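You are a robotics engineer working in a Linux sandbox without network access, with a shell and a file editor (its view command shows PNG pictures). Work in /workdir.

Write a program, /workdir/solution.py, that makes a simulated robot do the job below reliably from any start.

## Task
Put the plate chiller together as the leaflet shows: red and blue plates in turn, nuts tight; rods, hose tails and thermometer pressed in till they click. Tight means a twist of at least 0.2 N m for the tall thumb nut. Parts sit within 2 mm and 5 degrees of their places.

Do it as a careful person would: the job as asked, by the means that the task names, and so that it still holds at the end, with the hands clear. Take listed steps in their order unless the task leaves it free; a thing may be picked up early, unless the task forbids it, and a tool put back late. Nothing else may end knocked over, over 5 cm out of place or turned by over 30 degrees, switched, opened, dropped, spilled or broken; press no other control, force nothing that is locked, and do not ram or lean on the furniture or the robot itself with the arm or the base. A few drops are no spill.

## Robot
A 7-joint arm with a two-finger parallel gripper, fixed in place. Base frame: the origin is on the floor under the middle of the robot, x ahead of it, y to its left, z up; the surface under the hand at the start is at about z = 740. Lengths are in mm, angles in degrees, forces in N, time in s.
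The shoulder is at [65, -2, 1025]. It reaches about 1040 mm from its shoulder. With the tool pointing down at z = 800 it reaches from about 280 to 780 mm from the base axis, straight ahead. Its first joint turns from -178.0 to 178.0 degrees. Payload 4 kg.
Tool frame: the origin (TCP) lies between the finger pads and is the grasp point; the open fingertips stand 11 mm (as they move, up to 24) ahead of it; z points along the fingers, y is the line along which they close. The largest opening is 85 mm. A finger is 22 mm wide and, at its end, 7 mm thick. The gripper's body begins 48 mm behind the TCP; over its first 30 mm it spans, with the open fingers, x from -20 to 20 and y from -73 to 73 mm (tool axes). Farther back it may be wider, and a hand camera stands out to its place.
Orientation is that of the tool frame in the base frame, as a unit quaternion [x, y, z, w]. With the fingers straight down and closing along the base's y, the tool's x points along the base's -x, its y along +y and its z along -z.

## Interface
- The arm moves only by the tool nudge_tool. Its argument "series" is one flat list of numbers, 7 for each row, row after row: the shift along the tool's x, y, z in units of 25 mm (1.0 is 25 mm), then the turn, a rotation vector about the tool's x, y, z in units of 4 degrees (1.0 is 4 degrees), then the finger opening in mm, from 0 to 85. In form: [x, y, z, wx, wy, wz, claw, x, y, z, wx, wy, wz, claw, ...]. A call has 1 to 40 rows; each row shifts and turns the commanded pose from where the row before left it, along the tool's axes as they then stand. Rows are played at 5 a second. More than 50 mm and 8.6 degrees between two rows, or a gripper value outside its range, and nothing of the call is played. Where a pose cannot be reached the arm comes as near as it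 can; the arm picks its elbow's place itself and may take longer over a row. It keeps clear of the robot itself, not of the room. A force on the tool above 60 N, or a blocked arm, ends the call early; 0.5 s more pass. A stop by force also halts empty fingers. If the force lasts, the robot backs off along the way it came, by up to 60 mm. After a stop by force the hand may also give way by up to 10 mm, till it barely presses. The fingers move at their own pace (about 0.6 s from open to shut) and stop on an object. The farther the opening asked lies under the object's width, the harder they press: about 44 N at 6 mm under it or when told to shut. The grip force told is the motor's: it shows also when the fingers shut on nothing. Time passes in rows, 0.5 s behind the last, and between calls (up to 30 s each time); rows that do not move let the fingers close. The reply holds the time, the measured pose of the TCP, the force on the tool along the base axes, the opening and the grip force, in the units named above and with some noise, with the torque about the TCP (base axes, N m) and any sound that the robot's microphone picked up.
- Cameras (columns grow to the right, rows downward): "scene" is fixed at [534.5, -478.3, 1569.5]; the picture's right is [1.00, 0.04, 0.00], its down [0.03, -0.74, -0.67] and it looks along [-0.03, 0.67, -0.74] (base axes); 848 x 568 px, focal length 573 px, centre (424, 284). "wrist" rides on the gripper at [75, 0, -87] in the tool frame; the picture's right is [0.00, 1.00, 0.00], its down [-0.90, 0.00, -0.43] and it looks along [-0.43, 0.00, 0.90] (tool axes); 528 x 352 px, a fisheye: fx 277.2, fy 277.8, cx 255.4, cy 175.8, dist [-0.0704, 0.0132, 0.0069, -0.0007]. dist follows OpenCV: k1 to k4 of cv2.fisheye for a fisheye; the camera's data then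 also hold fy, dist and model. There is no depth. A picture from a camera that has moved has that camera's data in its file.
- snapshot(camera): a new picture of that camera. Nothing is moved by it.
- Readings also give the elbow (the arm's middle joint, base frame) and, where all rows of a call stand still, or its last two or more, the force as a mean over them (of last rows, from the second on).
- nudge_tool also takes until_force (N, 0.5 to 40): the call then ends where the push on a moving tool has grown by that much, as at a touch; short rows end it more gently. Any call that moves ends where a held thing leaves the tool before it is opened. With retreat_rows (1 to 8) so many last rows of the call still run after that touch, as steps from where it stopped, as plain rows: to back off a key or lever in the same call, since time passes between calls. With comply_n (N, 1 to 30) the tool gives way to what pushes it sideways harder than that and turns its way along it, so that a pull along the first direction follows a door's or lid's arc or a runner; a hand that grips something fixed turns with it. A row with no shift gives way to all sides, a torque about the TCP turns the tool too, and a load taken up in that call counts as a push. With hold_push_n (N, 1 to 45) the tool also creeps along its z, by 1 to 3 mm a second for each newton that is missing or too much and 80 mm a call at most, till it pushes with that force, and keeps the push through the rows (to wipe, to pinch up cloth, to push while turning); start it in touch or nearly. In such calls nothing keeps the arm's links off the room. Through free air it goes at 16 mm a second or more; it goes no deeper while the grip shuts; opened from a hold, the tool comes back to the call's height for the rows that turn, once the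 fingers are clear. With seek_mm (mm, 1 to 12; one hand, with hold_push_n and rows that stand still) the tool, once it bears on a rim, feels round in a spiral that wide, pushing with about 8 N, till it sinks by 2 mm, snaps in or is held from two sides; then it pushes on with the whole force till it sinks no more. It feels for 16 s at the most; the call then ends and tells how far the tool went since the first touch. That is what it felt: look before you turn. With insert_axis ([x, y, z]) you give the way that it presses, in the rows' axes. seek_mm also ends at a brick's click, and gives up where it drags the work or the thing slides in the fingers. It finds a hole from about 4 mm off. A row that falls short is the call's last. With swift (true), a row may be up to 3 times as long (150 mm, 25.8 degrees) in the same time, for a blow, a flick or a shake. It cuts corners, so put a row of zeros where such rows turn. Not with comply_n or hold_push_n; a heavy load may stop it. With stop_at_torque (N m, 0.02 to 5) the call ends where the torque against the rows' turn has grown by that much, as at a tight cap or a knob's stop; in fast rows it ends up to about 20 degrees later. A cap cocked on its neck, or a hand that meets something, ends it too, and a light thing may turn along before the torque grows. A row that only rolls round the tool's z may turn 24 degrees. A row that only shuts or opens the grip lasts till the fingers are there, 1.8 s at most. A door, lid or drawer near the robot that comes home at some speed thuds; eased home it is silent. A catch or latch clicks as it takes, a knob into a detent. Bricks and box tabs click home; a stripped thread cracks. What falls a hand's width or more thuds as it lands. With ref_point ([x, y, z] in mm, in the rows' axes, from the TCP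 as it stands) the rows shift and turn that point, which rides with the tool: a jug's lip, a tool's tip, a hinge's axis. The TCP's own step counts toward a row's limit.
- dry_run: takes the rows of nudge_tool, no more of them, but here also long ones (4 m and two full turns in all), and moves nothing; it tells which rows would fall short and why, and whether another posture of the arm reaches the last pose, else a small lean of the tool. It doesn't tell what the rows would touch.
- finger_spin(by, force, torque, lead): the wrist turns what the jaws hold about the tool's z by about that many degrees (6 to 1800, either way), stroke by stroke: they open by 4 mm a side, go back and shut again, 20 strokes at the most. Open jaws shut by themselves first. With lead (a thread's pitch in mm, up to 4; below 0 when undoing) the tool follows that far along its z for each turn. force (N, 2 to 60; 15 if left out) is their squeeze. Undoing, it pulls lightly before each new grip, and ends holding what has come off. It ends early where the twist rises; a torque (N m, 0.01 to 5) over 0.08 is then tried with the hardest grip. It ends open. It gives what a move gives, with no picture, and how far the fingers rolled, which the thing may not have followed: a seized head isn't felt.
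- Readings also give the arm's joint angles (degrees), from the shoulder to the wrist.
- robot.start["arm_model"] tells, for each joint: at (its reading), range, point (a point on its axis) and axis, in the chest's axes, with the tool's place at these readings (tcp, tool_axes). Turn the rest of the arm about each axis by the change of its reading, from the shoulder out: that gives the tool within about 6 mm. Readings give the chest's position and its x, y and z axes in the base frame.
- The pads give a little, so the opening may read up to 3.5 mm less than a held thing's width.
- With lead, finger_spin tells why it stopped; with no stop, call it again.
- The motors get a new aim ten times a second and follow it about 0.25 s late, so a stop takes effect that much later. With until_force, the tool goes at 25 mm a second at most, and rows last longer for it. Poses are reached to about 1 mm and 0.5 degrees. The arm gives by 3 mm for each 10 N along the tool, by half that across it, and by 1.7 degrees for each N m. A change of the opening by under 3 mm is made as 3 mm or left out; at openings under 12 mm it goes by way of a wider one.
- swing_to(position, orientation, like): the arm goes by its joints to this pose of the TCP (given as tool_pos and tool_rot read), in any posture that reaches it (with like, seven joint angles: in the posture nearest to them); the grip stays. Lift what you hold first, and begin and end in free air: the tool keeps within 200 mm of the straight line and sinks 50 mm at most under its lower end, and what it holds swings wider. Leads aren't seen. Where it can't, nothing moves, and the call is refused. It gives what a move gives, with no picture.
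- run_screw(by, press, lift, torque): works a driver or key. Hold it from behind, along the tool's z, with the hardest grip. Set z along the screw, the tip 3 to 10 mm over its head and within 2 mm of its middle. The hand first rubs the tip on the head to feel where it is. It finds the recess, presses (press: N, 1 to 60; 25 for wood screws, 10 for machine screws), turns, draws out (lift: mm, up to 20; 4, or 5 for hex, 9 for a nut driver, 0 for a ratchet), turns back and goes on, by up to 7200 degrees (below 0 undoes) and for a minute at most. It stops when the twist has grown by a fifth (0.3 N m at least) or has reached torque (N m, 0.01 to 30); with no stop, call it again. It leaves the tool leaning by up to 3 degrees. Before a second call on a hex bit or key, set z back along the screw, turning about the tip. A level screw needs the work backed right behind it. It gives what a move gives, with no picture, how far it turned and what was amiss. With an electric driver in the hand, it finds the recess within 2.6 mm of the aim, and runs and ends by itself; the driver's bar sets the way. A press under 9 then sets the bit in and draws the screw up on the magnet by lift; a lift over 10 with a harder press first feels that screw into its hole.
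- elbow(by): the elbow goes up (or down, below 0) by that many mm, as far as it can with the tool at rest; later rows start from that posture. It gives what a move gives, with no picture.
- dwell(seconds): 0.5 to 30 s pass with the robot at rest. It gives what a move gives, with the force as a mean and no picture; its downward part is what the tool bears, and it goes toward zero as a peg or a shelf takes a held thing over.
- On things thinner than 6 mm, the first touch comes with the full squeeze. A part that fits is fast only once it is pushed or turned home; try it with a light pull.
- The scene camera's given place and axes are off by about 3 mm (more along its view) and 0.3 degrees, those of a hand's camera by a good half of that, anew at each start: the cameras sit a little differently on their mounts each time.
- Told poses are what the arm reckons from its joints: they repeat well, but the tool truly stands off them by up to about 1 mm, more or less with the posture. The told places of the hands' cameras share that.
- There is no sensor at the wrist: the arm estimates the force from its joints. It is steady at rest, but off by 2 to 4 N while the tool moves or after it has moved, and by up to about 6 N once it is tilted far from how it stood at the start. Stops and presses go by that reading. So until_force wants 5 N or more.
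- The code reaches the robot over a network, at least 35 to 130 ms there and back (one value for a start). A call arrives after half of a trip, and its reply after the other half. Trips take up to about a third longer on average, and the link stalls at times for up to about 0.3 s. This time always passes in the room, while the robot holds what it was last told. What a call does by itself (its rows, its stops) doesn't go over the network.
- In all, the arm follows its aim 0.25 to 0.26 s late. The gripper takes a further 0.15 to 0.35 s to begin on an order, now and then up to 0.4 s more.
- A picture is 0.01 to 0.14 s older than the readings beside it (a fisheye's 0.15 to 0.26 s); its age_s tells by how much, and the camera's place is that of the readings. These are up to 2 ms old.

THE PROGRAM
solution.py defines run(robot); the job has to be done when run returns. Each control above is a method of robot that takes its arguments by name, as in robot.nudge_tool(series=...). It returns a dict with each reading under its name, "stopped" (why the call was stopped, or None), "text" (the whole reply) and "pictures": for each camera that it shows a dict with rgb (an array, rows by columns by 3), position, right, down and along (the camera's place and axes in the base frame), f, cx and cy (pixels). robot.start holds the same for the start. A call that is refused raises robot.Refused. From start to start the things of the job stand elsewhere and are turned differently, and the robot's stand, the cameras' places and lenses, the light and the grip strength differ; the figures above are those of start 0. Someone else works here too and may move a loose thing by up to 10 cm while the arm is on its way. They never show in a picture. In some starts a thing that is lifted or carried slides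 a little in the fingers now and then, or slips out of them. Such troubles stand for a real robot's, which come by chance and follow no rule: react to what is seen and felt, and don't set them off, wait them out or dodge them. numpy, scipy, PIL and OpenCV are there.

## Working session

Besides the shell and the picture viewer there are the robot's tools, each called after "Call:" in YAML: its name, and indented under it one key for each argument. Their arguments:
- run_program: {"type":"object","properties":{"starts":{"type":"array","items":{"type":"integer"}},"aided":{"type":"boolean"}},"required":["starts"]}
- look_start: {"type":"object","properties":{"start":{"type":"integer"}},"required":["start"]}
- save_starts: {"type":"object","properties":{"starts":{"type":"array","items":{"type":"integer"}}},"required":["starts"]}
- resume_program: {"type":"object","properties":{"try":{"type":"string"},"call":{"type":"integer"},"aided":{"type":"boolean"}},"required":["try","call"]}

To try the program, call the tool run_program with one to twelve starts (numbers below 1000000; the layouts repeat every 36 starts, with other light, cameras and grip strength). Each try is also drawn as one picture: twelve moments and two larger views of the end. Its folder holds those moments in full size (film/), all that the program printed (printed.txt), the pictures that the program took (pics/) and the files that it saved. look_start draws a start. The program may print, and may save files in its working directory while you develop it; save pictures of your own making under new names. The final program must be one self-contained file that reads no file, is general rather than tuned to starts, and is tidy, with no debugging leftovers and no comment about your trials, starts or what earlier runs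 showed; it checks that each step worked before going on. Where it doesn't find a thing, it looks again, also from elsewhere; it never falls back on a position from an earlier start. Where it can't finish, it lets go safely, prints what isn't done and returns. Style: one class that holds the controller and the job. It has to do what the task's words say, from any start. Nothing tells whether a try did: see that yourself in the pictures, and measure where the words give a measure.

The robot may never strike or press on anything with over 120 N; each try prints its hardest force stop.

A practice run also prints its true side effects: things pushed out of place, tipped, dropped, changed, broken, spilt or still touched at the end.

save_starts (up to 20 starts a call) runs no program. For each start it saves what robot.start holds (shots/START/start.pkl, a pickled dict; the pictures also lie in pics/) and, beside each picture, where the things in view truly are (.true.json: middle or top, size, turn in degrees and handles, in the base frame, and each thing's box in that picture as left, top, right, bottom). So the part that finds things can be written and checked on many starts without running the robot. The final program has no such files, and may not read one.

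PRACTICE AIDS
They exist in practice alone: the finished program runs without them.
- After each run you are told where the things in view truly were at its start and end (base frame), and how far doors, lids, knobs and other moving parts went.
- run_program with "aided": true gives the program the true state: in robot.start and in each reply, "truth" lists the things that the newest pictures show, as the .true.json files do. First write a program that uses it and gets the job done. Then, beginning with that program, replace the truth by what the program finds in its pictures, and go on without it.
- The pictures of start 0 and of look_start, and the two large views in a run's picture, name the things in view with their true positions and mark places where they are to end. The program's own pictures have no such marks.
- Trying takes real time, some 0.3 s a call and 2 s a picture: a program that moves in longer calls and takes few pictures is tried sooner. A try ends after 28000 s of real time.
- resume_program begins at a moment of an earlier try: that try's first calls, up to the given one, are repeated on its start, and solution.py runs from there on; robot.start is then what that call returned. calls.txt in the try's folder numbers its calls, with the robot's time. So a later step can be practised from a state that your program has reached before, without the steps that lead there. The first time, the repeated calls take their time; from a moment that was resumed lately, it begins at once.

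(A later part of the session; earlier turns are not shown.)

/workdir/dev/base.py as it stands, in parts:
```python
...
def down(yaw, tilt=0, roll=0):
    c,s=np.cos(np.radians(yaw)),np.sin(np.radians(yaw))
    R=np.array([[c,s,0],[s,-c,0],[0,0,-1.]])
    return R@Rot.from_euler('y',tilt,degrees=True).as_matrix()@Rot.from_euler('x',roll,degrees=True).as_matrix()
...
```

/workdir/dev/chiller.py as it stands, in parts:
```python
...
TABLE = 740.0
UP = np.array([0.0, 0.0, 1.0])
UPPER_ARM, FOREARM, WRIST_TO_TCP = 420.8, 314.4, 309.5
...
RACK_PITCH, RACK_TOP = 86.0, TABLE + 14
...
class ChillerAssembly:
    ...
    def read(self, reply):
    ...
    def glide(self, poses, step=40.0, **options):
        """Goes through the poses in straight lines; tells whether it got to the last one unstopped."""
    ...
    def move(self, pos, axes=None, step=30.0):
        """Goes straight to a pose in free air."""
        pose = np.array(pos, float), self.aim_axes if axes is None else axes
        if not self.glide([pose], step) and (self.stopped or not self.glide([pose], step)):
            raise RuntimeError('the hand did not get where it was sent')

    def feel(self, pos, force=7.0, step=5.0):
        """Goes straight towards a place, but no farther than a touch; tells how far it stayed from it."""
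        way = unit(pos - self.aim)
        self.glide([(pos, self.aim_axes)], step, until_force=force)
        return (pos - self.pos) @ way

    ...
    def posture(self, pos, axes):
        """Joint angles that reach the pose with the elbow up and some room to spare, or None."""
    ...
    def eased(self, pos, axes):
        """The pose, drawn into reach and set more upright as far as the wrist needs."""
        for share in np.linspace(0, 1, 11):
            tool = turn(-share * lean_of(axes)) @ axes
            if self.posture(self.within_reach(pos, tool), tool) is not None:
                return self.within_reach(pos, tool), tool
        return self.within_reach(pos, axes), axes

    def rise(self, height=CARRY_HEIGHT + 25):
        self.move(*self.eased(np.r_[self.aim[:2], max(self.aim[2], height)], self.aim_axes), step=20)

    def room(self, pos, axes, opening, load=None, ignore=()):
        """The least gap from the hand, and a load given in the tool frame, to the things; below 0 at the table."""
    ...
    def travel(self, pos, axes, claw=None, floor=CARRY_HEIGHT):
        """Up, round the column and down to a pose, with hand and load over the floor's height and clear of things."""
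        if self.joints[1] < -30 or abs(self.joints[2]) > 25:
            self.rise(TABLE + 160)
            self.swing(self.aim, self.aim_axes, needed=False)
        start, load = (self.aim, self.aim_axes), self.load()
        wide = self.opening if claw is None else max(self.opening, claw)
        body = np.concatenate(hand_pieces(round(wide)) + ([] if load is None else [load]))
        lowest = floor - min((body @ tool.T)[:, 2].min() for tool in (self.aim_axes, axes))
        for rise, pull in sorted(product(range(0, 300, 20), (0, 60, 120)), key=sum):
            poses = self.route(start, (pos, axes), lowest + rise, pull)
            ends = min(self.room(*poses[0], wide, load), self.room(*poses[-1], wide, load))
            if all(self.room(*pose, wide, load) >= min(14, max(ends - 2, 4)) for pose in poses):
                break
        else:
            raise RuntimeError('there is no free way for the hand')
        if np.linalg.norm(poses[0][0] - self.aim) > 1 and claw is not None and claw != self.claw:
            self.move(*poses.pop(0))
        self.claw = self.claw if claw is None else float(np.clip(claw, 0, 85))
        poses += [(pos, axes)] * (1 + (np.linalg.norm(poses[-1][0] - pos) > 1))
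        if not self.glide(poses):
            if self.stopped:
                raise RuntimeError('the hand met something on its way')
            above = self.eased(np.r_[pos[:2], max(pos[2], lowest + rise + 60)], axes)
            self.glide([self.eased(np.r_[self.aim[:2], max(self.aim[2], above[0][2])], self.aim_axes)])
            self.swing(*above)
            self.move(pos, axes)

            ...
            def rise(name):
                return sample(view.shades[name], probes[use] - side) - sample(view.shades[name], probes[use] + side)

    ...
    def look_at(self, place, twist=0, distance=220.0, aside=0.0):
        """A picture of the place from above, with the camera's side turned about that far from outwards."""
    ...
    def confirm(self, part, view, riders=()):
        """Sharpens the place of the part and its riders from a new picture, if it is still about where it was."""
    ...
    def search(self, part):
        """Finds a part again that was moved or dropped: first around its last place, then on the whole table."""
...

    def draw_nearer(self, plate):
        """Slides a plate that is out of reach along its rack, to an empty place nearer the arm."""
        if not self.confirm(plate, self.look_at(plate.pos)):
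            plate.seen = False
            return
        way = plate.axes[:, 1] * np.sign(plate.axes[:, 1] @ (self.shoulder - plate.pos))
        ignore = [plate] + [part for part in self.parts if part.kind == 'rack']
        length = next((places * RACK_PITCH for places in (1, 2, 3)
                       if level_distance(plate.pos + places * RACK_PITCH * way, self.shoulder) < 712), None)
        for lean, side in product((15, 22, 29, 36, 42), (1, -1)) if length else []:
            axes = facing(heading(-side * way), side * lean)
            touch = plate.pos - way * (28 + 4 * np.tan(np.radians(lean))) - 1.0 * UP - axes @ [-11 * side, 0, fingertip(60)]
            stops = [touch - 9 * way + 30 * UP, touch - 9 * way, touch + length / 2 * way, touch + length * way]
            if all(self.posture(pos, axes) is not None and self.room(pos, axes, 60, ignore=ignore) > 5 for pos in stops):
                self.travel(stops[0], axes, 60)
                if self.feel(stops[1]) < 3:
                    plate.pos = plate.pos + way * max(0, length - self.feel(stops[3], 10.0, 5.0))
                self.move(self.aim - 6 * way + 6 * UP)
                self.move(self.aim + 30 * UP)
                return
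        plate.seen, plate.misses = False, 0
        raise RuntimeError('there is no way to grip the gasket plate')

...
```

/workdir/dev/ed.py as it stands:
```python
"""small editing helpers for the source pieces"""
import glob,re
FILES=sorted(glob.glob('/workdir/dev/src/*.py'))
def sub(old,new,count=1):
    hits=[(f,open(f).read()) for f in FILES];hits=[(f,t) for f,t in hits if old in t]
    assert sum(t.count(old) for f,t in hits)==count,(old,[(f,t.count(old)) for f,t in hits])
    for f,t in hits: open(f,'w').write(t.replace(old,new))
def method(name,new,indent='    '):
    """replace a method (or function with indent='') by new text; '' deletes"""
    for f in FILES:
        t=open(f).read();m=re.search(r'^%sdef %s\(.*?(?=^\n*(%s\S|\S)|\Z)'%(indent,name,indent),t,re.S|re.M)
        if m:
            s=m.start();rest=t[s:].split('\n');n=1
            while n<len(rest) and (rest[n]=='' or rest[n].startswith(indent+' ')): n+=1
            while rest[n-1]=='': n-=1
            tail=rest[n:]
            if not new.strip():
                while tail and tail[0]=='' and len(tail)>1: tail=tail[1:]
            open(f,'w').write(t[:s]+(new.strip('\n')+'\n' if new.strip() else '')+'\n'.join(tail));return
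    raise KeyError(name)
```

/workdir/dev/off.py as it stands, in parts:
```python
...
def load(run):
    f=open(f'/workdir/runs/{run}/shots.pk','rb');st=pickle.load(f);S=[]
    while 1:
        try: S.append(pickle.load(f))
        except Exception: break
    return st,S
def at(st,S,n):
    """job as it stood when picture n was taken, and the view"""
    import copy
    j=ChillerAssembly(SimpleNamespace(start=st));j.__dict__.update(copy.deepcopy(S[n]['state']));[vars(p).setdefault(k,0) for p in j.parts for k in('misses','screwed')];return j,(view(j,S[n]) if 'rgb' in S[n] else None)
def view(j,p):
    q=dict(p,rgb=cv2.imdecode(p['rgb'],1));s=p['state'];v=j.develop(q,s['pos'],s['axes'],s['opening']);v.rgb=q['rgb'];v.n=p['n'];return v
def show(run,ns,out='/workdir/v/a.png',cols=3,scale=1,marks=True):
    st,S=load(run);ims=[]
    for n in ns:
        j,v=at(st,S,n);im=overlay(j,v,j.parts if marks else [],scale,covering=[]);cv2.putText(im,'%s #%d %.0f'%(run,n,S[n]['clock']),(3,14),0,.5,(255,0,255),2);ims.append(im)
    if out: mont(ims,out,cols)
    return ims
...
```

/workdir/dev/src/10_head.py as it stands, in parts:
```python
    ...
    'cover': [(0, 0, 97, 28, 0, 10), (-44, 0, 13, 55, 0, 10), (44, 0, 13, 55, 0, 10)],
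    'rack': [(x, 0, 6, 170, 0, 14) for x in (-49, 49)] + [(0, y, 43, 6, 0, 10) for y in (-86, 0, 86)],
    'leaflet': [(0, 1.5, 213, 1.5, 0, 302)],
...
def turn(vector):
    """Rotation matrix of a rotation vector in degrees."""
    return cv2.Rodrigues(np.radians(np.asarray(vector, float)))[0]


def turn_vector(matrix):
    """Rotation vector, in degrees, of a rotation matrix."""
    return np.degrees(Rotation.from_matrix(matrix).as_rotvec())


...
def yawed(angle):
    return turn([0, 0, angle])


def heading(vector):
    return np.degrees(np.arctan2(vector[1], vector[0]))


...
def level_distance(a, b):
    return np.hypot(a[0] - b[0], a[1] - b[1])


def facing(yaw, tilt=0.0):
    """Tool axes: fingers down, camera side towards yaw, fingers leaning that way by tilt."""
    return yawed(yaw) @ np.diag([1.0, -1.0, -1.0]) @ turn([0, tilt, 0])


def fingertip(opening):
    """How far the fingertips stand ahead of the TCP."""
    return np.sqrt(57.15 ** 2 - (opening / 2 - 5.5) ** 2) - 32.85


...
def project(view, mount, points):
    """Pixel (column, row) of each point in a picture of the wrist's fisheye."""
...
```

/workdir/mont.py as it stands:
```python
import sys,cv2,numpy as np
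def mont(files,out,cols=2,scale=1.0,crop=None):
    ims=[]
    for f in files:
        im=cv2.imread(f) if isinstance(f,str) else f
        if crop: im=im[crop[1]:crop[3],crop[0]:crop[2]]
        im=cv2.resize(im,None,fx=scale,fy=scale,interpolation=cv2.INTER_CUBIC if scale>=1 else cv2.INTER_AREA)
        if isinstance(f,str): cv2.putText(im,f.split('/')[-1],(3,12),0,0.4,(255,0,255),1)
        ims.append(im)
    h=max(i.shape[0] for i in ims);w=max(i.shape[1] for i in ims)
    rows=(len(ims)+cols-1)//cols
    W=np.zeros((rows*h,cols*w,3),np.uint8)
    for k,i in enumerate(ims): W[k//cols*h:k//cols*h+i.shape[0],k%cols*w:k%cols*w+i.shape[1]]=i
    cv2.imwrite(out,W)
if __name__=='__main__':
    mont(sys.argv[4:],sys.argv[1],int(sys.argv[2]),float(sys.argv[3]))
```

```bash
cd /workdir/runs; sed -n 478,497p 016_start3/log.txt | cut -c1-240; echo; sed -n 494,512p 016_start26/log.txt | cut -c1-240; echo; sed -n 60,125p 016_start34/log.txt | cut -c1-200 | grep -v "travel:\|swing:"
```

```text
1056.5     feel: short 15.7 at [500.5 331.9 872.6] e[ 0.3  0.6 15.7] (40.0, 1.0)
1058.1    press_home: clicked True
1058.1  install: done cpu 83 wall 2356
1058.1  install ('tail', None)
1058.1    plan_turn: to [341.2 272.4 767.1] lean 55 width 18 cpu 86
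1058.1    take red hose tail [384.6 110.3 749. ] y-22.0 t90.0 m0.49 lean 35 open 34 cost 5.5
1066.0     travel: [438.4  87.  816.1] e[-1.8 -0.8  1.2] j[ 12. -21. -10.]
1067.6     feel: short -0.2 at [426.9  92.8 797.8] e[-1.6  0.3  1. ] ()
1068.6     confirm: #82 True red hose tail [383.3 110.7 749. ] y-22.2 t90.0 m0.42
1071.7     feel: short 0.1 at [406.4  99.9 769.2] e[-2.  -0.6  1.3] ()
1074.0    take: open 18.0 F33 at [-10.   -0.   31.8]
1079.1    travel: [341.1 277.9 792.4] e[-0.8 -0.   1.3] j[ 36. -44. -44.]
1081.6    feel: short 0.2 at [339.8 272.4 764.4] e[-1.4  0.   0.3] (5.0, 3.0)
1085.3    take red hose tail [358.7 275.2 740. ] y52.0 t0.0 m0.42 lean 0 open 29 cost 0.1
1091.9     travel: [357.6 275.5 850.4] e[-1.1  0.3  1.1] j[ -76. -122.  120.]
1093.4     feel: short 0.8 at [357.5 276.1 828.1] e[-1.2  0.9  0.8] ()
1094.7     confirm: #83 True red hose tail [358.  275.3 740. ] y52.0 t0.0 m0.52
1097.3     feel: short 1.0 at [356.5 275.7 794.3] e[-1.5  0.4  1. ] ()
1099.6    take: open 13.6 F32 at [ 1.7 -0.  54.3]
1101.4      swing: [  -2.2   50.1  -79.7  104.9 -128.2  -73.1  124.3]

1684.8         > [334.4 254.6 766.5] F [1.2, -2.7, 0.0] g 18.0 ['stopped in row 9: touch']
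1684.8    feel: short 3.5 at [334.4 254.6 766.5] e[0.5 0.2 3.5] (5.0, 3.0)
1688.2    plan_turn: to [316.5 295.6 767.1] lean 55 width 18 cpu 449
1688.2    take red hose tail [329.4 275.1 749. ] y-76.7 t90.0 m0.52 lean 35 open 34 cost 5.7
1698.0     travel: [343.  216.3 814.5] e[-0.2 -0.4 -0.4] j[ 24. -71. -18.]
1699.6     feel: short -0.4 at [340.3 229.3 796.6] e[-0.   0.3 -0.2] ()
1700.7     confirm: #102 True red hose tail [332.5 276.3 749. ] y-78.9 t90.0 m0.39
1703.8     feel: short -0.7 at [337.6 249.8 767.2] e[-0.1  0.1 -0.7] ()
1706.2    take: open 17.6 F50 at [-11.8  -0.   30.4]
1710.5    travel: [316.2 303.4 790.4] e[-0.6  0.5 -0.7] j[ 16. -58. -28.]
1713.2         > [316.8 296.8 768.2] F [-0.1, -1.6, 0.3] g 17.6 ['stopped in row 10: touch']
1713.2    feel: short 4.2 at [316.8 296.8 768.2] e[0.3 1.2 4.1] (5.0, 3.0)
1716.6    take red hose tail [334.6 301.1 740. ] y-63.7 t0.0 m0.39 lean 0 open 29 cost 0.1
1722.3     travel: [334.3 300.8 849.2] e[-0.3 -0.3 -0.1] j[ -58. -135.  131.]
1723.9     feel: short -0.5 at [334.  301.7 826.8] e[-0.6  0.6 -0.5] ()
1725.0     confirm: #103 True red hose tail [334.6 300.6 740. ] y-63.7 t0.0 m0.47
1727.9     feel: short -0.3 at [334.7 301.2 793. ] e[ 0.1  0.6 -0.3] ()
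1730.3    take: open 13.6 F50 at [-0.5  0.  53. ]
1732.1      swing: [   7.1   38.7  -63.   105.4 -140.6  -61.2  135.5]

 159.3     feel: short -0.4 at [538.9 123.8 864.9] e[-0.2 -0.2 -0.4] ()
 160.4     confirm: #15 True guide rod [538.4 123.7 754. ] y-45.0 t0.0 m0.50
 163.6     feel: short -0.3 at [538.2 123.2 817. ] e[-0.2 -0.5 -0.3] ()
 166.2    take: open 7.9 F46 at [ 0.4  0.  63.1]
 166.2      DROP guide rod [539.2 123.5 775.2] y-45.0 t0.0 m0.50 row 9 of 10
 170.6      !! travel the guide rod was let fall [536.6 278.7 836.1] [ 37.9  44.8  13.6  80.6 -11.3  56.2  12.6]
 173.2    search guide rod [536.6 278.7 773.5] y-25.9 t0.2 m0.50
 192.4     find_anywhere: guide rod [562.7 124.5 759.3] y-140.8 t87.5 m0.61 views [16, 17] cpu 40
 222.3     find_anywhere: guide rod [561.4 130.8 741.6] y118.7 t90.1 m0.69 views [18, 19] cpu 46
 222.3    search: #19 guide rod [561.4 130.8 741.6] y118.7 t90.1 m0.69
 222.3    plan_turn: None guide rod [548.6 114.  753.1] y39.7 t91.2 m0.57
 222.3    plan_turn: None guide rod [561.4 130.8 741.6] y118.7 t90.1 m0.69
 222.3    !! fetch there is no way to grip the guide rod [538.   84.1 916.2] [-16.4  38.1 -43.7  89.   28.2  64.2  68.3]
 231.8    search guide rod [548.6 114.  753.1] y39.7 t91.2 m0.57
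 257.6     find_anywhere: guide rod [537.7 316.2 785.4] y-96.5 t83.6 m0.40 views [20, 21] cpu 54
 288.1     find_anywhere: guide rod [546.3 298.8 744. ] y36.5 t90.0 m0.58 views [22, 23] cpu 56
 288.1    search: #23 guide rod [546.3 298.8 744. ] y36.5 t90.0 m0.58
 288.1    plan_turn: None guide rod [561.4 130.8 741.6] y118.7 t90.1 m0.69
 288.1    plan_turn: to [603.2 359.2 767.6] lean 10 width 8 cpu 61
 288.1    take guide rod [546.3 298.8 744. ] y36.5 t90.0 m0.58 lean 10 open 24 cost 11.1
 305.4     feel: short -0.5 at [582.5 325.2 787. ] e[-0.3 -0.6 -0.6] ()
 306.5     confirm: #24 True guide rod [547.9 300.1 744. ] y36.4 t90.0 m0.49
 309.9          > [587.3 328.7 765.5] F [0.1, -0.9, 2.1] g 23.6 ['stopped in row 8: touch']
 309.9     feel: short 2.9 at [587.3 328.7 765.5] e[ 0.  -0.4  2.9] (5.0, 3.0)
 312.2    take: open 7.9 F46 at [-51.8   0.   12.9]
 319.8    feel: short 1.2 at [603.3 358.8 765.8] e[ 0.1 -0.4  1.2] (5.0, 3.0)
 323.1    take guide rod [632.3 319.4 744. ] y126.4 t90.0 m0.49 lean 50 open 24 cost 9.1
 329.6     feel: short -0.6 at [593.2 372.2 782.3] e[-0.  -0.2 -0.7] ()
 330.7     confirm: #25 True guide rod [632.9 319.7 744. ] y126.6 t90.0 m0.62
 334.1          > [604.6 357.5 763.8] F [-0.1, 0.2, -0.1] g 24.4 ['stopped in row 9: touch']
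 334.1     feel: short 3.4 at [604.6 357.5 763.8] e[-1.3  1.3  3. ] (5.0, 3.0)
 336.4    take: open 7.6 F46 at [-15.4   0.   49.3]
 343.1          > [541.2 262.5 831.2] F [-2.6, 1.3, 21.4] g 7.6 ['heard: snap']
 348.1       !! move the hand did not get where it was sent [542.  260.  828.4] [  4.1  50.6  -4.6  86.9 -44.9  58.1 127. ]
 355.8       !! move the hand did not get where it was sent [542.  259.5 827. ] [  3.9  50.4  -4.8  87.5 -45.1  57.3 127.5]
 355.8  !! GIVEN UP rod the hand did not get where it was sent
 361.1  feel: short 0.0 at [639.6 255.9 784.9] e[-0.2  0.2  0. ] ()
 364.9  install ('rod', None)
 364.9    take guide rod [634.7 274.9 737.1] y103.7 t0.5 m0.62 lean 0 open 24 cost 0.1
 371.1     feel: short 0.1 at [634.3 276.4 848.5] e[-0.6  0.6  0.1] ()
 372.2     confirm: #26 False guide rod [634.7 274.9 737.1] y103.7 t0.5 m0.09
```

```bash
cd /workdir; sed -n 26,58p runs/016_start34/log.txt | cut -c1-180 | grep -v "travel:\|swing:\|feel:"; cat > /tmp/a.py <<'E'
import sys;sys.path.insert(0,'/workdir/dev')
from off import *
ims=show('016_start34',[16,18,20,22,25,26],out=None,marks=False)+show('016_start18',[21,23,24],out=None,marks=False)
mont(ims,'/workdir/v/a.png',3)
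E
python3 /tmp/a.py
```

```text
      guide rod [446.  217.3 754. ] y-45.0 t0.0 m0.53
      red hose tail [640.2 -62.4 749. ] y36.6 t90.0 m0.60
      red hose tail [586.9 432.7 749. ] y-159.2 t90.0 m0.50
      blue hose tail [621.5 155.2 749. ] y173.5 t90.0 m0.54
      blue hose tail [731.9 301.  749. ] y-150.2 t90.0 m0.57
      thermometer [402.6 148.7 741.5] y-136.7 t42.6 m0.77
      thumb nut [592.6 239.1 740. ] y0.0 t0.0 m0.60
      thumb nut [436.5 523.6 740. ] y0.0 t0.0 m0.57
      thumb nut [357.8 481.6 740. ] y0.0 t0.0 m0.59
      thumb nut [380.6 750.1 740. ] y0.0 t0.0 m0.54
      red rack [210.2 552.7 740. ] y134.4 t0.0 m0.00
      blue rack [751.7 114.7 740. ] y141.4 t0.0 m0.00
  54.9  install ('rod', None)
  54.9    take guide rod [446.  217.3 754. ] y-45.0 t0.0 m0.53 lean 0 open 24 cost 0.0
  85.8     confirm: #10 True guide rod [444.8 217.4 754. ] y-45.0 t0.0 m0.51
  91.5    take: open 7.6 F46 at [ 0.1  0.  63.1]
  95.0      DROP guide rod [445.2 217.4 837.3] y-44.9 t0.1 m0.51 row 6 of 8
  97.6         > [536.9 278.2 836.2] F [1.0, 1.1, 0.7] g 23.2 ['heard: thud']
  99.0      !! travel the guide rod was let fall [536.9 278.2 836.2] [30.3 44.3  0.2 80.7  0.  54.9 -1.3]
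 101.5    search guide rod [537.1 278.  773.1] y-45.9 t0.3 m0.51
 117.2     find_anywhere: guide rod [549.9  52.  756.7] y99.6 t87.8 m0.61 views [11, 12] cpu 32
 145.2     find_anywhere: guide rod [548.6 114.  753.1] y39.7 t91.2 m0.57 views [13, 14] cpu 35
 145.2    search: #14 guide rod [548.6 114.  753.1] y39.7 t91.2 m0.57
```

View /workdir/v/a.png

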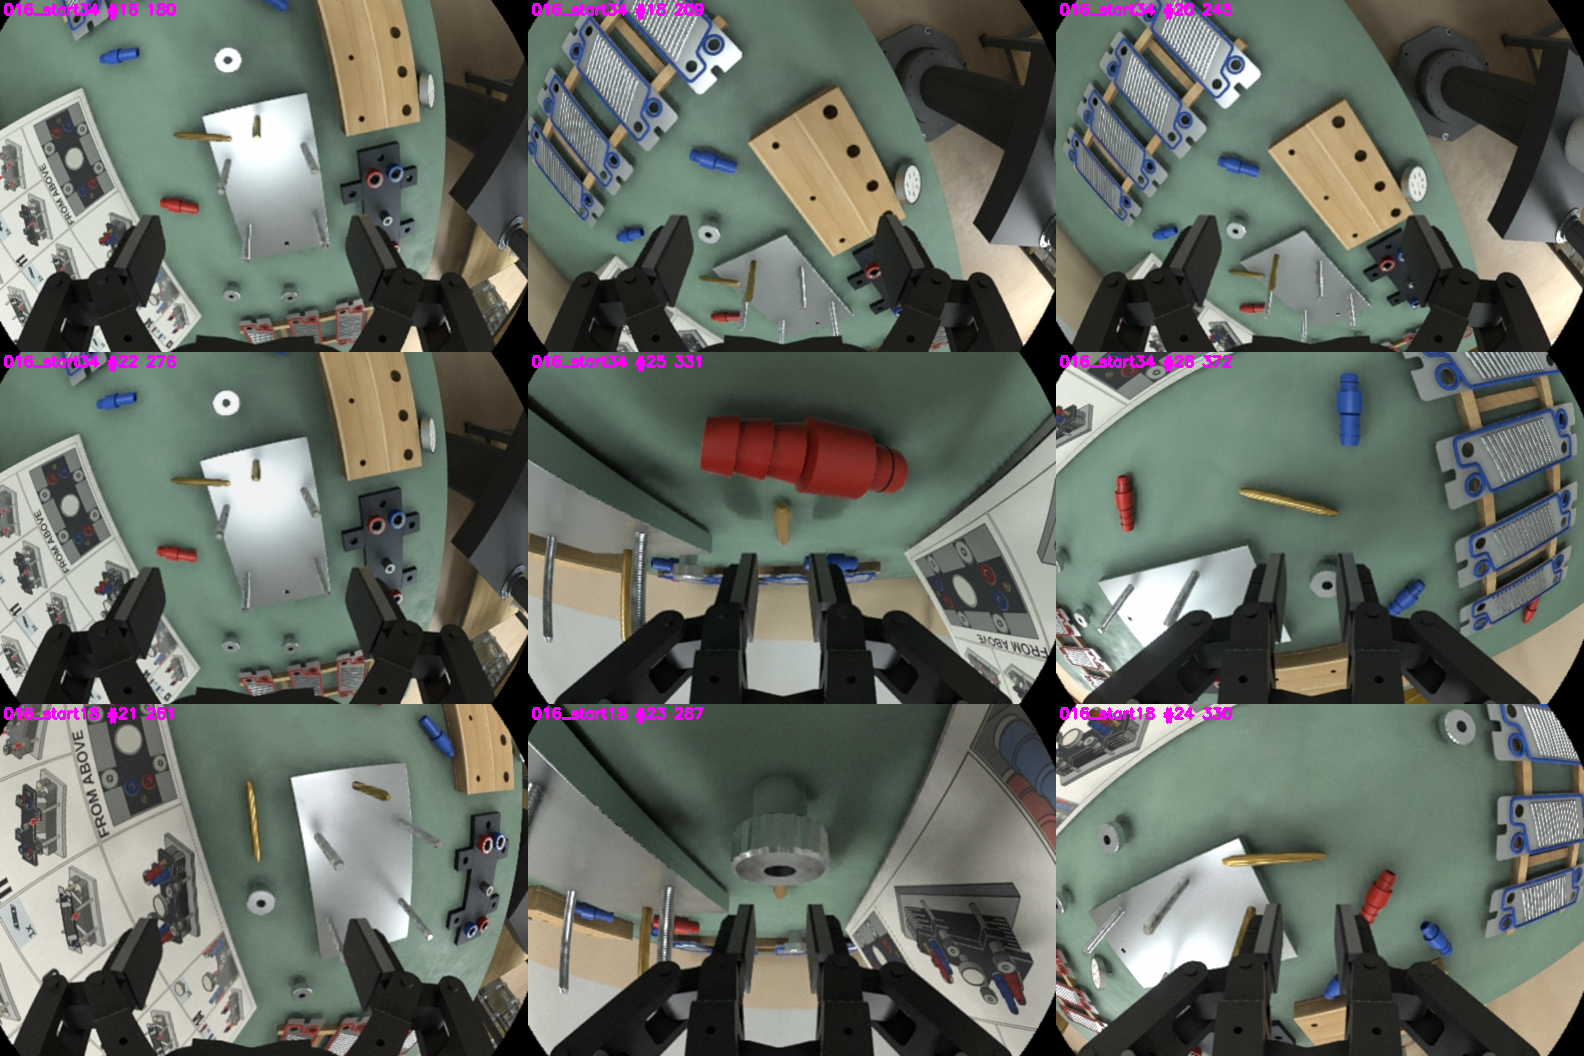

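```bash
cd /workdir/runs; awk '$0~/ 10(8[0-9]|9[0-9])\.| 110[0-9]\./' 016_start3/calls.txt | cut -c1-260 | head -40; head -5 016_start3/calls.txt | cut -c1-200; grep -h "travel:" 01[456]*/log.txt | sed 's/.* j\[//;s/\]//' | awk '{a=($1<0?-$1:$1);b=($2<0?-$2:$2); if(a>70||b>100) n++; t++} END{print n,t}'
```

```text
607 1081.6 s nudge_tool
608 1082.4 s nudge_tool
609 1083.7 s nudge_tool
610 1085.3 s nudge_tool
611 1089.3 s nudge_tool
612 1091.9 s nudge_tool
613 1093.4 s nudge_tool
614 1094.7 s dwell
615 1094.8 s snapshot
616 1095.6 s nudge_tool
617 1097.3 s nudge_tool
618 1098.7 s nudge_tool
619 1099.6 s nudge_tool
620 1101.4 s nudge_tool
621 1104.4 s nudge_tool
622 1105.3 s nudge_tool
623 1106.2 s nudge_tool
624 1107.0 s nudge_tool
625 1107.9 s nudge_tool
626 1108.9 s nudge_tool
627 1109.9 s nudge_tool
1 6.8 s swing_to
2 8.1 s nudge_tool
3 9.2 s dwell
4 9.2 s snapshot
5 11.9 s nudge_tool
10 1785
```

```bash
cd /workdir; cat > /tmp/a.py <<'E'
import sys;sys.path.insert(0,'/workdir/dev')
from off import *
st,S=load('016_start32');j,_=at(st,S,95);V=[view(j,S[i]) for i in (94,95,99)]
r=[p for p in j.parts if p.kind=='rack' and p.colour=='blue'][0]
ims=[]
for v in V:
    x,y=np.meshgrid(np.arange(-260,260.,.7),np.arange(-80,80.,.7))
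    P=r.pos+14*UP+x[...,None]*r.axes[:,1]+y[...,None]*r.axes[:,0]
    o=cv2.remap(np.ascontiguousarray(v.rgb[...,::-1]),np.float32(project(v,j.mount,P)),None,cv2.INTER_CUBIC)
    for t in range(-250,260,50): cv2.line(o,(int((t+260)/.7),0),(int((t+260)/.7),20),(255,0,255),1);cv2.putText(o,str(t),(int((t+260)/.7),30),0,.4,(255,255,255))
    ims.append(o)
mont(ims,'/workdir/v/a.png',1)
def fk(q,s3):
    R=yawed(q[0])@turn([0,q[1],0]);p=j.shoulder+UPPER_ARM*R[:,2]
    R=R@yawed(s3*q[2])@turn([0,q[3],0]);p=p+FOREARM*R[:,2]
    R=R@yawed(-q[4])@turn([0,q[5],0])@yawed(180-q[6]);return p+WRIST_TO_TCP*R[:,2],R
for s3 in(1,-1):
    e=[(np.linalg.norm(fk(s['state']['joints'],s3)[0]-s['state']['pos']),np.linalg.norm(turn_vector(fk(s['state']['joints'],s3)[1].T@s['state']['axes']))) for s in S];print(s3,np.max(e,0))
E
python3 /tmp/a.py; sed -n 436,449p runs/016_start25/log.txt | cut -c1-170;echo; sed -n 608,621p runs/016_start25/log.txt | cut -c1-170;echo; sed -n 455,466p runs/016_start27/log.txt | cut -c1-170
```

```text
1 [792.8 129.5]
-1 [13.4  0.2]
1161.7     feel: short -0.3 at [270.6 165.3 795. ] e[-0.4 -0.3 -0.2] ()
1162.8     confirm: #84 True blue hose tail [284.2 169.9 749. ] y-162.1 t90.0 m0.53
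1165.2     feel: short -0.2 at [265.9 164.1 767.3] e[ 0.1  0.1 -0.2] ()
1167.7    take: open 17.9 F40 at [22.2 -0.  14.7]
1169.4    travel: [316.6 198.9 791.4] e[ 0.6  0.  -0.1] j[ 25. -33. -10.]
1172.0         > [316.1 198.7 767.3] F [-0.1, 1.3, 0.8] g 17.9 ['stopped in row 9: touch']
1172.0    feel: short 2.8 at [316.1 198.7 767.3] e[ 0.1 -0.2  2.8] (5.0, 3.0)
1175.2    plan_turn: to [350.7 264.1 771.8] lean 40 width 18 cpu 228
1175.2    take blue hose tail [335.  195.1 749. ] y168.6 t90.0 m0.53 lean 50 open 34 cost 7.9
1182.3      swing: [ 30.3  19.3   0.  114.4  -8.3  54.1 -36.5]
1190.1     travel: [253.7 211.3 808.5] e[-0.3 -0.2  0.1] j[-21.  78. -13.]
1191.6     feel: short 0.1 at [270.5 208.  794.3] e[-0.1 -0.2  0.1] ()
1192.7     confirm: #85 False blue hose tail [335.  195.1 749. ] y168.6 t90.0 m0.28
1192.7     !! take the blue hose tail is not where it was [270.5 208.2 794.2] [ 81.3  50.9 -17.9 141.8  83.8  61.5 -16.5]

1629.0     feel: short 0.7 at [489.  298.9 854.9] e[ 0.5 -0.4  0.7] ()
1630.0     confirm: #105 True red hose tail [477.  325.1 809.2] y118.0 t91.0 m0.51
1632.7          > [489.1 298.2 827.9] F [1.6, 1.3, 0.1] g 33.6 ['stopped in row 5: touch']
1632.7     feel: short 2.2 at [489.1 298.2 827.9] e[ 0.8 -0.2  2.2] ()
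1635.2    take: open 17.9 F40 at [29.7  0.  20. ]
1645.3    travel: [384.3 378.  790.7] e[ 0.7 -0.3  0.7] j[ 23. -23. -97.]
1647.7         > [383.4 377.8 770.3] F [1.9, 0.4, 1.1] g 17.9 ['stopped in row 9: touch']
1647.7    feel: short 7.3 at [383.4 377.8 770.3] e[-0.2 -0.5  7.3] (5.0, 3.0)
1650.9    plan_turn: to [377.5 392.5 767.1] lean 55 width 18 cpu 275
1650.9    take red hose tail [395.4 350.7 749. ] y113.4 t90.0 m0.51 lean 35 open 34 cost 4.9
1663.8     travel: [371.9 405.1 814.5] e[ 0.4 -0.7 -0.4] j[-9. 31. 33.]
1665.4     feel: short -0.5 at [377.2 393.7 796.7] e[ 0.7 -0.5 -0.1] ()
1666.4     confirm: #106 False red hose tail [395.4 350.7 749. ] y113.4 t90.0 m0.23
1666.4     !! take the red hose tail is not where it was [376.9 393.9 796.7] [62.  59.4 -8.4 68.6 31.9 81.  32.1]

1181.9     confirm: #89 True blue hose tail [469.8 173.1 749. ] y102.1 t90.0 m0.51
1184.8     feel: short -0.3 at [462.2 210.6 767.7] e[ 0.4  0.3 -0.3] ()
1187.2    take: open 13.7 F57 at [41.3  0.  10.3]
1193.7    travel: [528.3 165.  791.4] e[ 0.   0.5 -0.6] j[ 2.  6. 31.]
1195.7         > [528.  164.7 776.2] F [-0.5, -0.3, 0.5] g 13.7 ['stopped in row 7: touch']
1195.7    feel: short 11.2 at [528.  164.7 776.2] e[-0.3  0.2 11.2] (5.0, 3.0)
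1199.2    plan_turn: to [556.2 202.4 766. ] lean 0 width 18 cpu 117
1199.2    take blue hose tail [548.8 196.8 749. ] y-122.8 t90.0 m0.51 lean 0 open 34 cost 0.7
1205.1     travel: [537.1 179.4 816.3] e[-0.3  0.2  0.1] j[-2.  2. 35.]
1206.7     feel: short -0.4 at [537.5 179.7 793.8] e[ 0.1  0.5 -0.4] ()
1207.8     confirm: #90 False blue hose tail [548.8 196.8 749. ] y-122.8 t90.0 m0.24
1207.8     !! take the blue hose tail is not where it was [537.5 179.8 794.1] [19.6 43.8 -1.7 91.8  2.  44.5 35. ]
```

View /workdir/v/a.png

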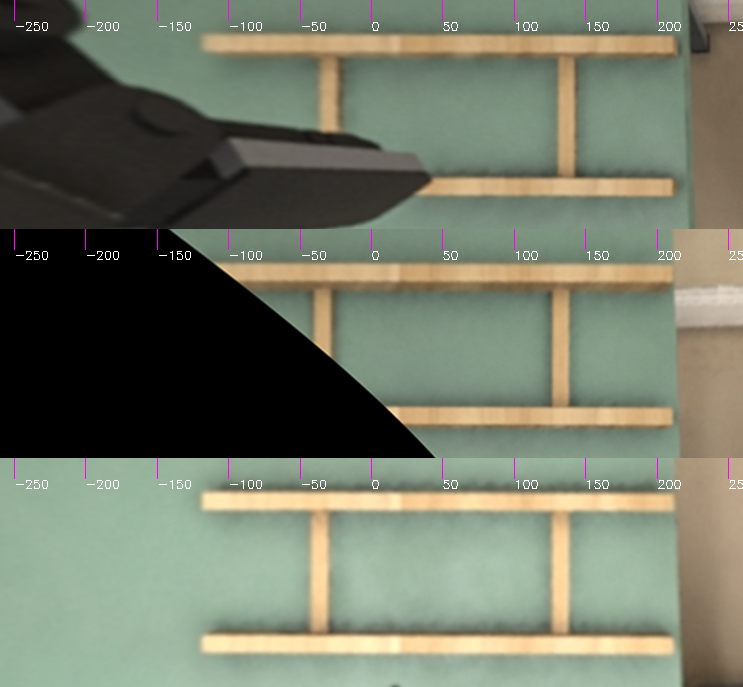

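```bash
cd /workdir; cp -r dev/src dev/src_016; cat > /tmp/e.py <<'E'
import sys;sys.path.insert(0,'/workdir/dev')
from ed import *
sub("'rack': [(x, 0, 6, 170, 0, 14) for x in (-49, 49)] + [(0, y, 43, 6, 0, 10) for y in (-86, 0, 86)],",
    "'rack': [(x, 0, 6, 165, 0, 14) for x in (-50, 50)] + [(0, y, 44, 6, 0, 10) for y in (-86, 86)],")
method('swing','''
    def tool_at(self, joints):
        upper = yawed(joints[0]) @ turn([0, joints[1], 0])
        fore = upper @ yawed(-joints[2]) @ turn([0, joints[3], 0])
        axes = fore @ yawed(-joints[4]) @ turn([0, joints[5], 0]) @ yawed(180 - joints[6])
        return self.shoulder + UPPER_ARM * upper[:, 2] + FOREARM * fore[:, 2] + WRIST_TO_TCP * axes[:, 2], axes

    def swing_once(self, pos, axes, joints):
        """Goes to a pose by the joints, into the posture nearest to these; tells whether the robot took the order."""
        try:
            self.read(self.robot.swing_to(position=pos.tolist(), like=joints.tolist(),
                                          orientation=Rotation.from_matrix(axes).as_quat().tolist()))
        except self.robot.Refused:
            return False
        self.aim, self.aim_axes = (self.pos, self.axes) if self.stopped else (pos, axes)
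        return True

    def swing(self, pos, axes):
        """Goes to a pose with the elbow up: in one swing, or else in short ones with the upper arm raised on the way."""
        joints = self.posture(pos, axes)
        if joints is None or self.swing_once(pos, axes, joints):
            return
        shares = np.linspace(0, 1, 5 + int(abs(joints - self.joints).max() / 40))[1:-1]
        for lift in range(10, 90, 10):
            steps = [self.joints + share * (joints - self.joints) - lift * np.eye(7)[1] for share in shares]
            if all(self.room(*self.tool_at(step), 85, self.load()) > 50 and self.tool_at(step)[0][2] > TABLE + 200
                   for step in steps):
                for step in steps:
                    self.swing_once(*self.tool_at(step), step)
                self.swing_once(pos, axes, joints)
                return
''')
sub("""        if self.joints[1] < -30 or abs(self.joints[2]) > 25:
            self.rise(TABLE + 160)
            self.swing(self.aim, self.aim_axes, needed=False)
""","""        if self.joints[1] < -30 or abs(self.joints[2]) > 25 or abs(self.joints[4]) > 110:
            raised = self.eased(np.r_[self.aim[:2], max(self.aim[2], TABLE + 160)], self.aim_axes)
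            self.glide([raised], 20)
            self.swing(*raised)
""")
method('draw_nearer','''
    def draw_in(self, plates):
        """Slides plates that are out of reach along their rack, while the other plates still weigh the rack down."""
        def lacking(plate):
            return next((length for length in range(0, 300, 6)
                         if level_distance(plate.pos + length * inwards(plate), self.shoulder) < 718), 0)

        def inwards(plate):
            return plate.axes[:, 1] * np.sign(plate.axes[:, 1] @ (self.shoulder - plate.pos))

        far = [plate for plate in plates if level_distance(plate.pos, self.shoulder) > 722]
        for plate in sorted(far, key=lacking):
            way = inwards(plate)
            ahead = [(other.pos - plate.pos) @ way - RACK_PITCH for other in plates
                     if (other.pos - plate.pos) @ way > 20 and abs((other.pos - plate.pos) @ plate.axes[:, 0]) < 170]
            length = min([max(map(lacking, far))] + ahead)
            if length > min(lacking(plate), 30) - 1:
                self.slide(plate, way, length)

    def slide(self, plate, way, length):
        """Pulls a plate along by its far edge, with fingers that lean outwards and rise a little."""
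        if not self.confirm(plate, self.look_at(plate.pos)):
            plate.seen = False
            raise RuntimeError('the gasket plate is not where it was')
        ignore = [plate] + [part for part in self.parts if part.kind == 'rack' or part.kind == 'plate']
        for lean, side in product((15, 22, 29, 36, 42), (1, -1)):
            axes = facing(heading(-side * way), side * lean)
            touch = plate.pos - way * (28 + 5 * np.tan(np.radians(lean))) - 2.5 * UP - axes @ [-11 * side, 0, fingertip(60)]
            stops = [touch - 6 * way + 30 * UP, touch - 6 * way, touch + length * way + 2 * UP]
            if all(self.posture(pos, axes) is not None and self.room(pos, axes, 60, ignore=ignore) > 5 for pos in stops):
                self.travel(stops[0], axes, 60)
                if self.feel(stops[1]) < 3:
                    plate.pos = plate.pos + way * max(0, length - self.feel(stops[2], 10.0, 5.0))
                self.move(self.aim - 4 * way + 8 * UP)
                self.move(self.aim + 30 * UP)
                return
''')
E
python3 /tmp/e.py; cat > /tmp/a.py <<'E'
import sys;sys.path.insert(0,'/workdir/dev')
from off import *
import re
for r in (3,25,26,27,32,34):
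    L=open(f'/workdir/runs/016_start{r}/log.txt').read().split('\n')
    on=False
    for l in L:
        if "install ('nut'" in l: on=True
        if "install ('tail'" in l: on=False
        if on and re.search('DROP|find_anywhere|take thumb|!! [^t]|!! take',l): print(r,re.sub(r' +',' ',l)[:125].replace('thumb nut','').replace('find_anywhere','fa'))
E
python3 /tmp/a.py | head -90
```

```text
3  600.9 take  [443.7 578.8 740. ] y0.0 t0.0 m0.57 lean 0 open 42 cost 0.1
3  626.7 take  [647.4 375.9 740. ] y0.0 t0.0 m0.67 lean 0 open 42 cost 0.7
3  651.2 take  [711.5 269.8 740. ] y0.0 t0.0 m0.55 lean 0 open 42 cost 1.6
3  663.7 DROP  [712.1 267.7 759.9] y-0.0 t0.1 m0.44 row 14 of 17
3  687.4 fa:  [486.4 316.5 779.3] y-35.4 t90.4 m0.46 views [60, 61] cpu 56
3  732.2 fa:  [607.8 229.9 770.3] y10.1 t91.6 m0.47 views [62, 63] cpu 66
3  732.2 take  [920.8 7.7 740. ] y0.0 t0.0 m0.55 lean 35 open 42 cost 3.8
3  767.7 take  [710.8 100.1 740. ] y-42.1 t0.0 m0.73 lean 0 open 42 cost 0.4
3  810.2 !! set_nut the  does not go over its stud [553.8 233.2 844.5] [ 8.2 47.2 -31.1 80.9 26.1 58.9 -20.1]
3  827.7 !! set_nut the  does not go over its stud [553.9 232.6 843.9] [24. 42.6 -0.8 82.5 -0.6 54.1 1.1]
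3  841.9 !! set_nut the  does not go over its stud [554.2 232.4 843.7] [24.1 42.6 -1. 82.7 -0.1 53.9 0.9]
3  860.0 !! set_nut the  does not go over its stud [554. 233.6 844.1] [23.8 43.2 -1.4 81.3 -0.1 55.6 0.7]
3  860.0 !! GIVEN UP nut the  does not go over its stud
3  869.3 take  [485.2 225.8 740.6] y-4.5 t1.0 m0.33 lean 1 open 42 cost 0.0
25  607.9 take  [480. 190.3 740. ] y0.0 t0.0 m0.54 lean 0 open 42 cost 2.6
25  622.4 DROP  [479.3 189.6 760.3] y0.0 t0.1 m0.49 row 6 of 8
25  642.8 fa:  [536.6 153.7 767. ] y180.0 t180.0 m0.47 views [53, 54] cpu 55
25  642.8 take  [329.8 427. 740. ] y0.0 t0.0 m0.61 lean 0 open 42 cost 0.0
25  679.9 take  [469.8 450.8 740. ] y0.0 t0.0 m0.52 lean 0 open 42 cost 0.1
25  702.1 take  [663.4 213.6 740. ] y0.0 t0.0 m0.60 lean 0 open 42 cost 0.1
25  724.9 take  [536.6 153.7 767. ] y180.0 t180.0 m0.47 lean 45 open 42 cost 11.0
25  752.5 take  [581.5 137.1 752.8] y75.1 t90.0 m0.40 lean 0 open 42 cost 1.7
25  763.2 !! take the  is not where it was [586.2 155.8 801.7] [ 24.4 47.2 14.4 83.4 -13.8 51. 69.3]
25  787.2 fa:  [569.1 299.3 789.9] y0.0 t1.2 m0.60 views [66, 67] cpu 81
25  827.2 fa:  [583.6 231.5 767.6] y-0.0 t4.6 m0.48 views [68, 69] cpu 100
25  827.2 !! fetch there is no way to grip the  [576.5 286.9 958.2] [ 12.9 47.6 -38.3 58.9 27.7 81.6 74.8]
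25  879.6 fa:  [439.5 284.4 787.2] y0.0 t2.8 m0.61 views [70, 71] cpu 123
25  920.5 fa:  [523.2 210.2 780. ] y-42.9 t89.1 m0.54 views [72, 73] cpu 139
25  920.5 !! fetch there is no way to grip the  [448.4 271.9 955. ] [ 8.2 33.5 -43.2 87.8 24. 68.1 71.2]
25  964.1 fa:  [440.6 297.4 789.4] y-0.1 t2.6 m0.51 views [74, 75] cpu 159
25 1008.0 fa:  [530.4 201.8 771.9] y-0.1 t3.6 m0.59 views [76, 77] cpu 174
25 1008.0 !! fetch there is no way to grip the  [448.7 285.9 957.3] [ 10.2 34.5 -43.2 85.6 24.4 69.5 70.9]
25 1055.9 fa:  [421.4 321.7 756.9] y-0.0 t3.5 m0.53 views [78, 79] cpu 193
25 1092.4 fa:  [509.3 226.2 809.7] y-0.0 t1.4 m0.43 views [80, 81] cpu 208
25 1092.4 !! fetch there is no way to grip the  [430.4 310.2 924.8] [ 13.1 37.4 -44.6 88.6 28. 65.5 68. ]
25 1092.4 !! GIVEN UP nut there is no way to grip the 
26  502.0 take  [120.2 386.6 740. ] y0.0 t0.0 m0.55 lean 0 open 42 cost 0.7
26  514.6 !! take the  is not where it was [119.8 386.9 803.2] [ 62.5 35.7 -26.3 115.1 27.1 35.1 -32.1]
26  535.3 fa:  [347.9 442.9 744.5] y0.0 t3.7 m0.45 views [44, 45] cpu 35
26  562.3 fa:  [476.6 315.1 769.1] y135.8 t89.4 m0.51 views [46, 47] cpu 42
26  562.3 take  [352.3 445.1 740. ] y0.0 t0.0 m0.53 lean 0 open 42 cost 1.0
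26  585.8 DROP  [351.9 444.2 760. ] y-0.0 t0.1 m0.46 row 7 of 10
26  613.2 fa:  [600.7 226.7 752.4] y0.1 t1.2 m0.42 views [49, 50] cpu 58
26  654.2 fa:  [517.9 333.4 755.3] y39.6 t86.8 m0.40 views [51, 52] cpu 68
26  654.2 take  [605.8 217.2 740. ] y0.0 t0.0 m0.59 lean 0 open 42 cost 0.1
26  693.9 take  [830. 215.7 740. ] y0.0 t0.0 m0.57 lean 16 open 42 cost 6.0
26  706.6 DROP  [831.2 214.9 759.8] y0.0 t0.1 m0.50 row 18 of 19
26  735.9 fa:  [535.9 355.4 816.5] y180.0 t176.9 m0.57 views [57, 58] cpu 86
26  777.4 fa:  [528.5 303.9 778.8] y138.2 t91.6 m0.56 views [59, 60] cpu 99
26  777.4 !! fetch there is no way to grip the  [545.3 343.1 957.4] [ 19.1 48.2 -38.7 58.1 28. 81.8 75.2]
26  819.6 fa:  [476.6 315.1 761.8] y-36.5 t90.1 m0.51 views [61, 62] cpu 121
26  819.6 !! fetch there is no way to grip the  [470.4 319.9 948.6] [ 14.3 40.1 -43.3 78. 27.5 72.6 69.3]
26  869.6 fa:  [477.2 314.8 762.2] y-42.3 t90.6 m0.46 views [63, 64] cpu 145
26  869.6 !! fetch there is no way to grip the  [470.3 320.2 948.3] [ 14.5 39.8 -42.8 78.4 27.2 72.1 69.7]
26  918.8 fa:  [476.6 315. 762.4] y-42.9 t91.5 m0.53 views [65, 66] cpu 167
26  918.8 !! fetch there is no way to grip the  [470.3 319.9 948. ] [ 14.3 39.9 -43.2 78.4 27.6 72.2 69.3]
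26  918.8 !! GIVEN UP nut there is no way to grip the 
26  969.6 fa:  [542.2 300. 768.5] y-0.2 t4.2 m0.46 views [67, 68] cpu 191
26  969.6 !! fetch there is no way to grip the  [470.1 319.6 948.8] [ 14.3 39.8 -43.1 78.3 27.4 72.3 69.5]
26 1023.7 fa:  [389.5 338.7 789.4] y-0.3 t9.1 m0.52 views [69, 70] cpu 211
26 1061.5 fa:  [473. 282.5 782.1] y-47.2 t80.3 m0.53 views [71, 72] cpu 228
26 1061.5 !! fetch there is no way to grip the  [398.8 327.1 957.2] [ 17.5 32.7 -42.5 88.1 23.2 68.1 71.4]
26 1114.9 fa:  [544.6 300.5 758.8] y0.1 t5.9 m0.41 views [73, 74] cpu 252
26 1114.9 !! fetch there is no way to grip the  [485.7 268.5 948.4] [ 7.3 37.8 -43.4 82.1 26.5 70.5 69.3]
26 1171.0 fa:  [388.9 336.9 788.7] y-0.3 t7.9 m0.50 views [75, 76] cpu 278
26 1207.7 fa:  [454.3 397.1 788.1] y45.2 t88.8 m0.44 views [77, 78] cpu 292
26 1207.7 !! fetch there is no way to grip the  [397.9 325.6 956.9] [ 17.6 32.6 -42.1 88.3 23. 68. 71.5]
26 1256.7 fa:  [548.5 323.8 764.6] y-34.1 t88.1 m0.51 views [79, 80] cpu 314
26 1295.8 fa:  [449. 444.5 758.4] y44.0 t95.2 m0.53 views [81, 82] cpu 324
26 1295.8 !! fetch there is no way to grip the  [567.7 304.1 919.5] [ 13.4 49.9 -40.1 63.2 30.6 76.5 72.8]
26 1295.8 !! GIVEN UP nut there is no way to grip the 
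26 1314.2 !! fetch there is no way to grip the  [567.9 304.4 960.2] [ 14. 48.1 -40.5 58.6 29.4 82.1 74.3]
26 1341.1 fa:  [553.4 311.4 765.2] y-10.8 t89.6 m0.51 views [83, 84] cpu 341
26 1376.9 fa:  [460.9 428.8 784.9] y47.4 t98.0 m0.50 views [85, 86] cpu 351
26 1376.9 !! fetch there is no way to grip the  [574.3 295.9 919.9] [ 12.6 50.2 -39.7 62.3 30.2 77. 73.3]
26 1414.2 fa:  [568. 309.5 744.6] y-0.0 t2.2 m0.52 views [87, 88] cpu 366
26 1454.2 fa:  [459.6 429.3 783.9] y47.3 t95.7 m0.55 views [89, 90] cpu 378
26 1454.2 !! fetch there is no way to grip the  [576.1 296.9 912.9] [ 12.7 50.6 -39.5 62.9 30.5 75.8 72.8]
26 1492.3 fa:  [550.4 326. 771.3] y0.0 t1.1 m0.49 views [91, 92] cpu 389
26 1529.3 fa:  [451.1 423.1 755.4] y-0.1 t3.1 m0.46 views [93, 94] cpu 403
26 1529.3 !! fetch there is no way to grip the  [558.8 313.9 939.6] [ 14.9 48.6 -39.7 61.5 29.1 79. 73.8]
26 1575.3 fa:  [532.6 343.6 796.8] y-47.1 t88.3 m0.46 views [95, 96] cpu 423
26 1614.3 fa:  [478.4 272.1 788.2] y-46.5 t96.6 m0.45 views [97, 98] cpu 441
26 1614.3 !! fetch there is no way to grip the  [549.8 321.4 952.4] [ 15.8 47.4 -40. 61.4 28.8 80. 74.1]
26 1614.3 !! GIVEN UP nut there is no way to grip the 
27  833.4 take  [174.7 237.3 740. ] y0.0 t0.0 m0.55 lean 0 open 42 cost 2.7
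27  865.1 take  [369.1 430. 740. ] y0.0 t0.0 m0.51 lean 0 open 42 cost 1.0
27  892.4 take  [606.9 226.2 740. ] y0.0 t0.0 m0.59 lean 0 open 42 cost 0.1
27  916.3 take  [557.1 372.6 740. ] y0.0 t0.0 m0.51 lean 0 open 42 cost 0.2
32  524.6 take  [364.3 303.3 740. ] y0.0 t0.0 m0.57 lean 0 open 42 cost 0.0
```

```bash
cd /workdir/runs; for d in 01[3456]_*; do [ -f $d/log.txt ] && echo -n "$d:$(grep -c 'take: ' $d/log.txt)/$(grep -c 'slipped out' $d/log.txt)/$(grep -c 'not where it was' $d/log.txt) "; done; echo; grep -B6 "!!.*slipped out" 01[456]*/log.txt | grep "take: \|slipped\|take [a-z]" | cut -c1-170
```

```text
013_start0:0/0/0 013_start1:0/0/0 013_start2:0/0/0 013_start21:0/0/0 013_start31:0/0/0 013_start9:0/0/0 014_start0:15/0/0 014_start13:15/0/0 014_start2:2/0/0 014_start21:16/0/5 015_start12:13/0/0 015_start14:12/0/1 015_start16:12/0/1 015_start17:12/0/0 015_start18:3/0/0 015_start19:12/0/1 015_start22:12/0/0 015_start24:14/0/2 015_start3:18/2/5 015_start6:7/0/1 015_start7:16/1/1 015_start8:14/0/1 016_start10:5/0/1 016_start18:8/0/3 016_start25:37/0/3 016_start26:17/0/1 016_start27:29/0/1 016_start28:5/0/0 016_start3:26/1/0 016_start30:18/1/0 016_start32:17/0/2 016_start33:11/0/0 016_start34:25/1/2 016_start6:13/0/3 
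015_start3/log.txt- 319.1    take: open 13.9 F33 at [ 0.1  0.  52.9]
015_start3/log.txt: 325.3       !! send the red hose tail slipped out of the fingers [353.9 295.9 856.9] [ 41.7  28.8  -4.4 107.7   2.8  43.7   0.6]
015_start3/log.txt- 665.5    take: open 17.7 F33 at [-11.7   0.   31. ]
015_start3/log.txt: 670.9      !! send the blue hose tail slipped out of the fingers [679.9 186.9 790.2] [-23.6  65.4 -35.6  84.8 -37.3  29.9  85.9]
015_start7/log.txt- 505.6    take: open 18.0 F39 at [-11.7  -0.   30.2]
015_start7/log.txt: 510.0      !! send the blue hose tail slipped out of the fingers [ 704.5 -118.2  816.8] [-45.3  78.2 -41.7  47.  -13.   73.5 107. ]
016_start3/log.txt- 397.6    take: open 55.7 F32 at [0.1 0.  8.3]
016_start3/log.txt: 399.2       !! send the red gasket plate slipped out of the fingers [393.3 523.8 858.5] [60.5 51.8  6.5 60.2 -5.  68.7 64.3]
016_start30/log.txt- 367.8    take: open 55.7 F64 at [0.7 0.  9. ]
016_start30/log.txt: 369.9        !! send the blue gasket plate slipped out of the fingers [690.4 186.7 899.7] [ 27.3  57.5  33.7  44.8 -28.3  83.6 -38.4]
016_start34/log.txt- 411.4    take: open 7.6 F46 at [-19.    0.   44.5]
016_start34/log.txt: 413.1       !! send the guide rod slipped out of the fingers [596.  312.1 881.4] [ 17.3  54.1   5.8  60.  -37.4  76.8 -75.3]
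```

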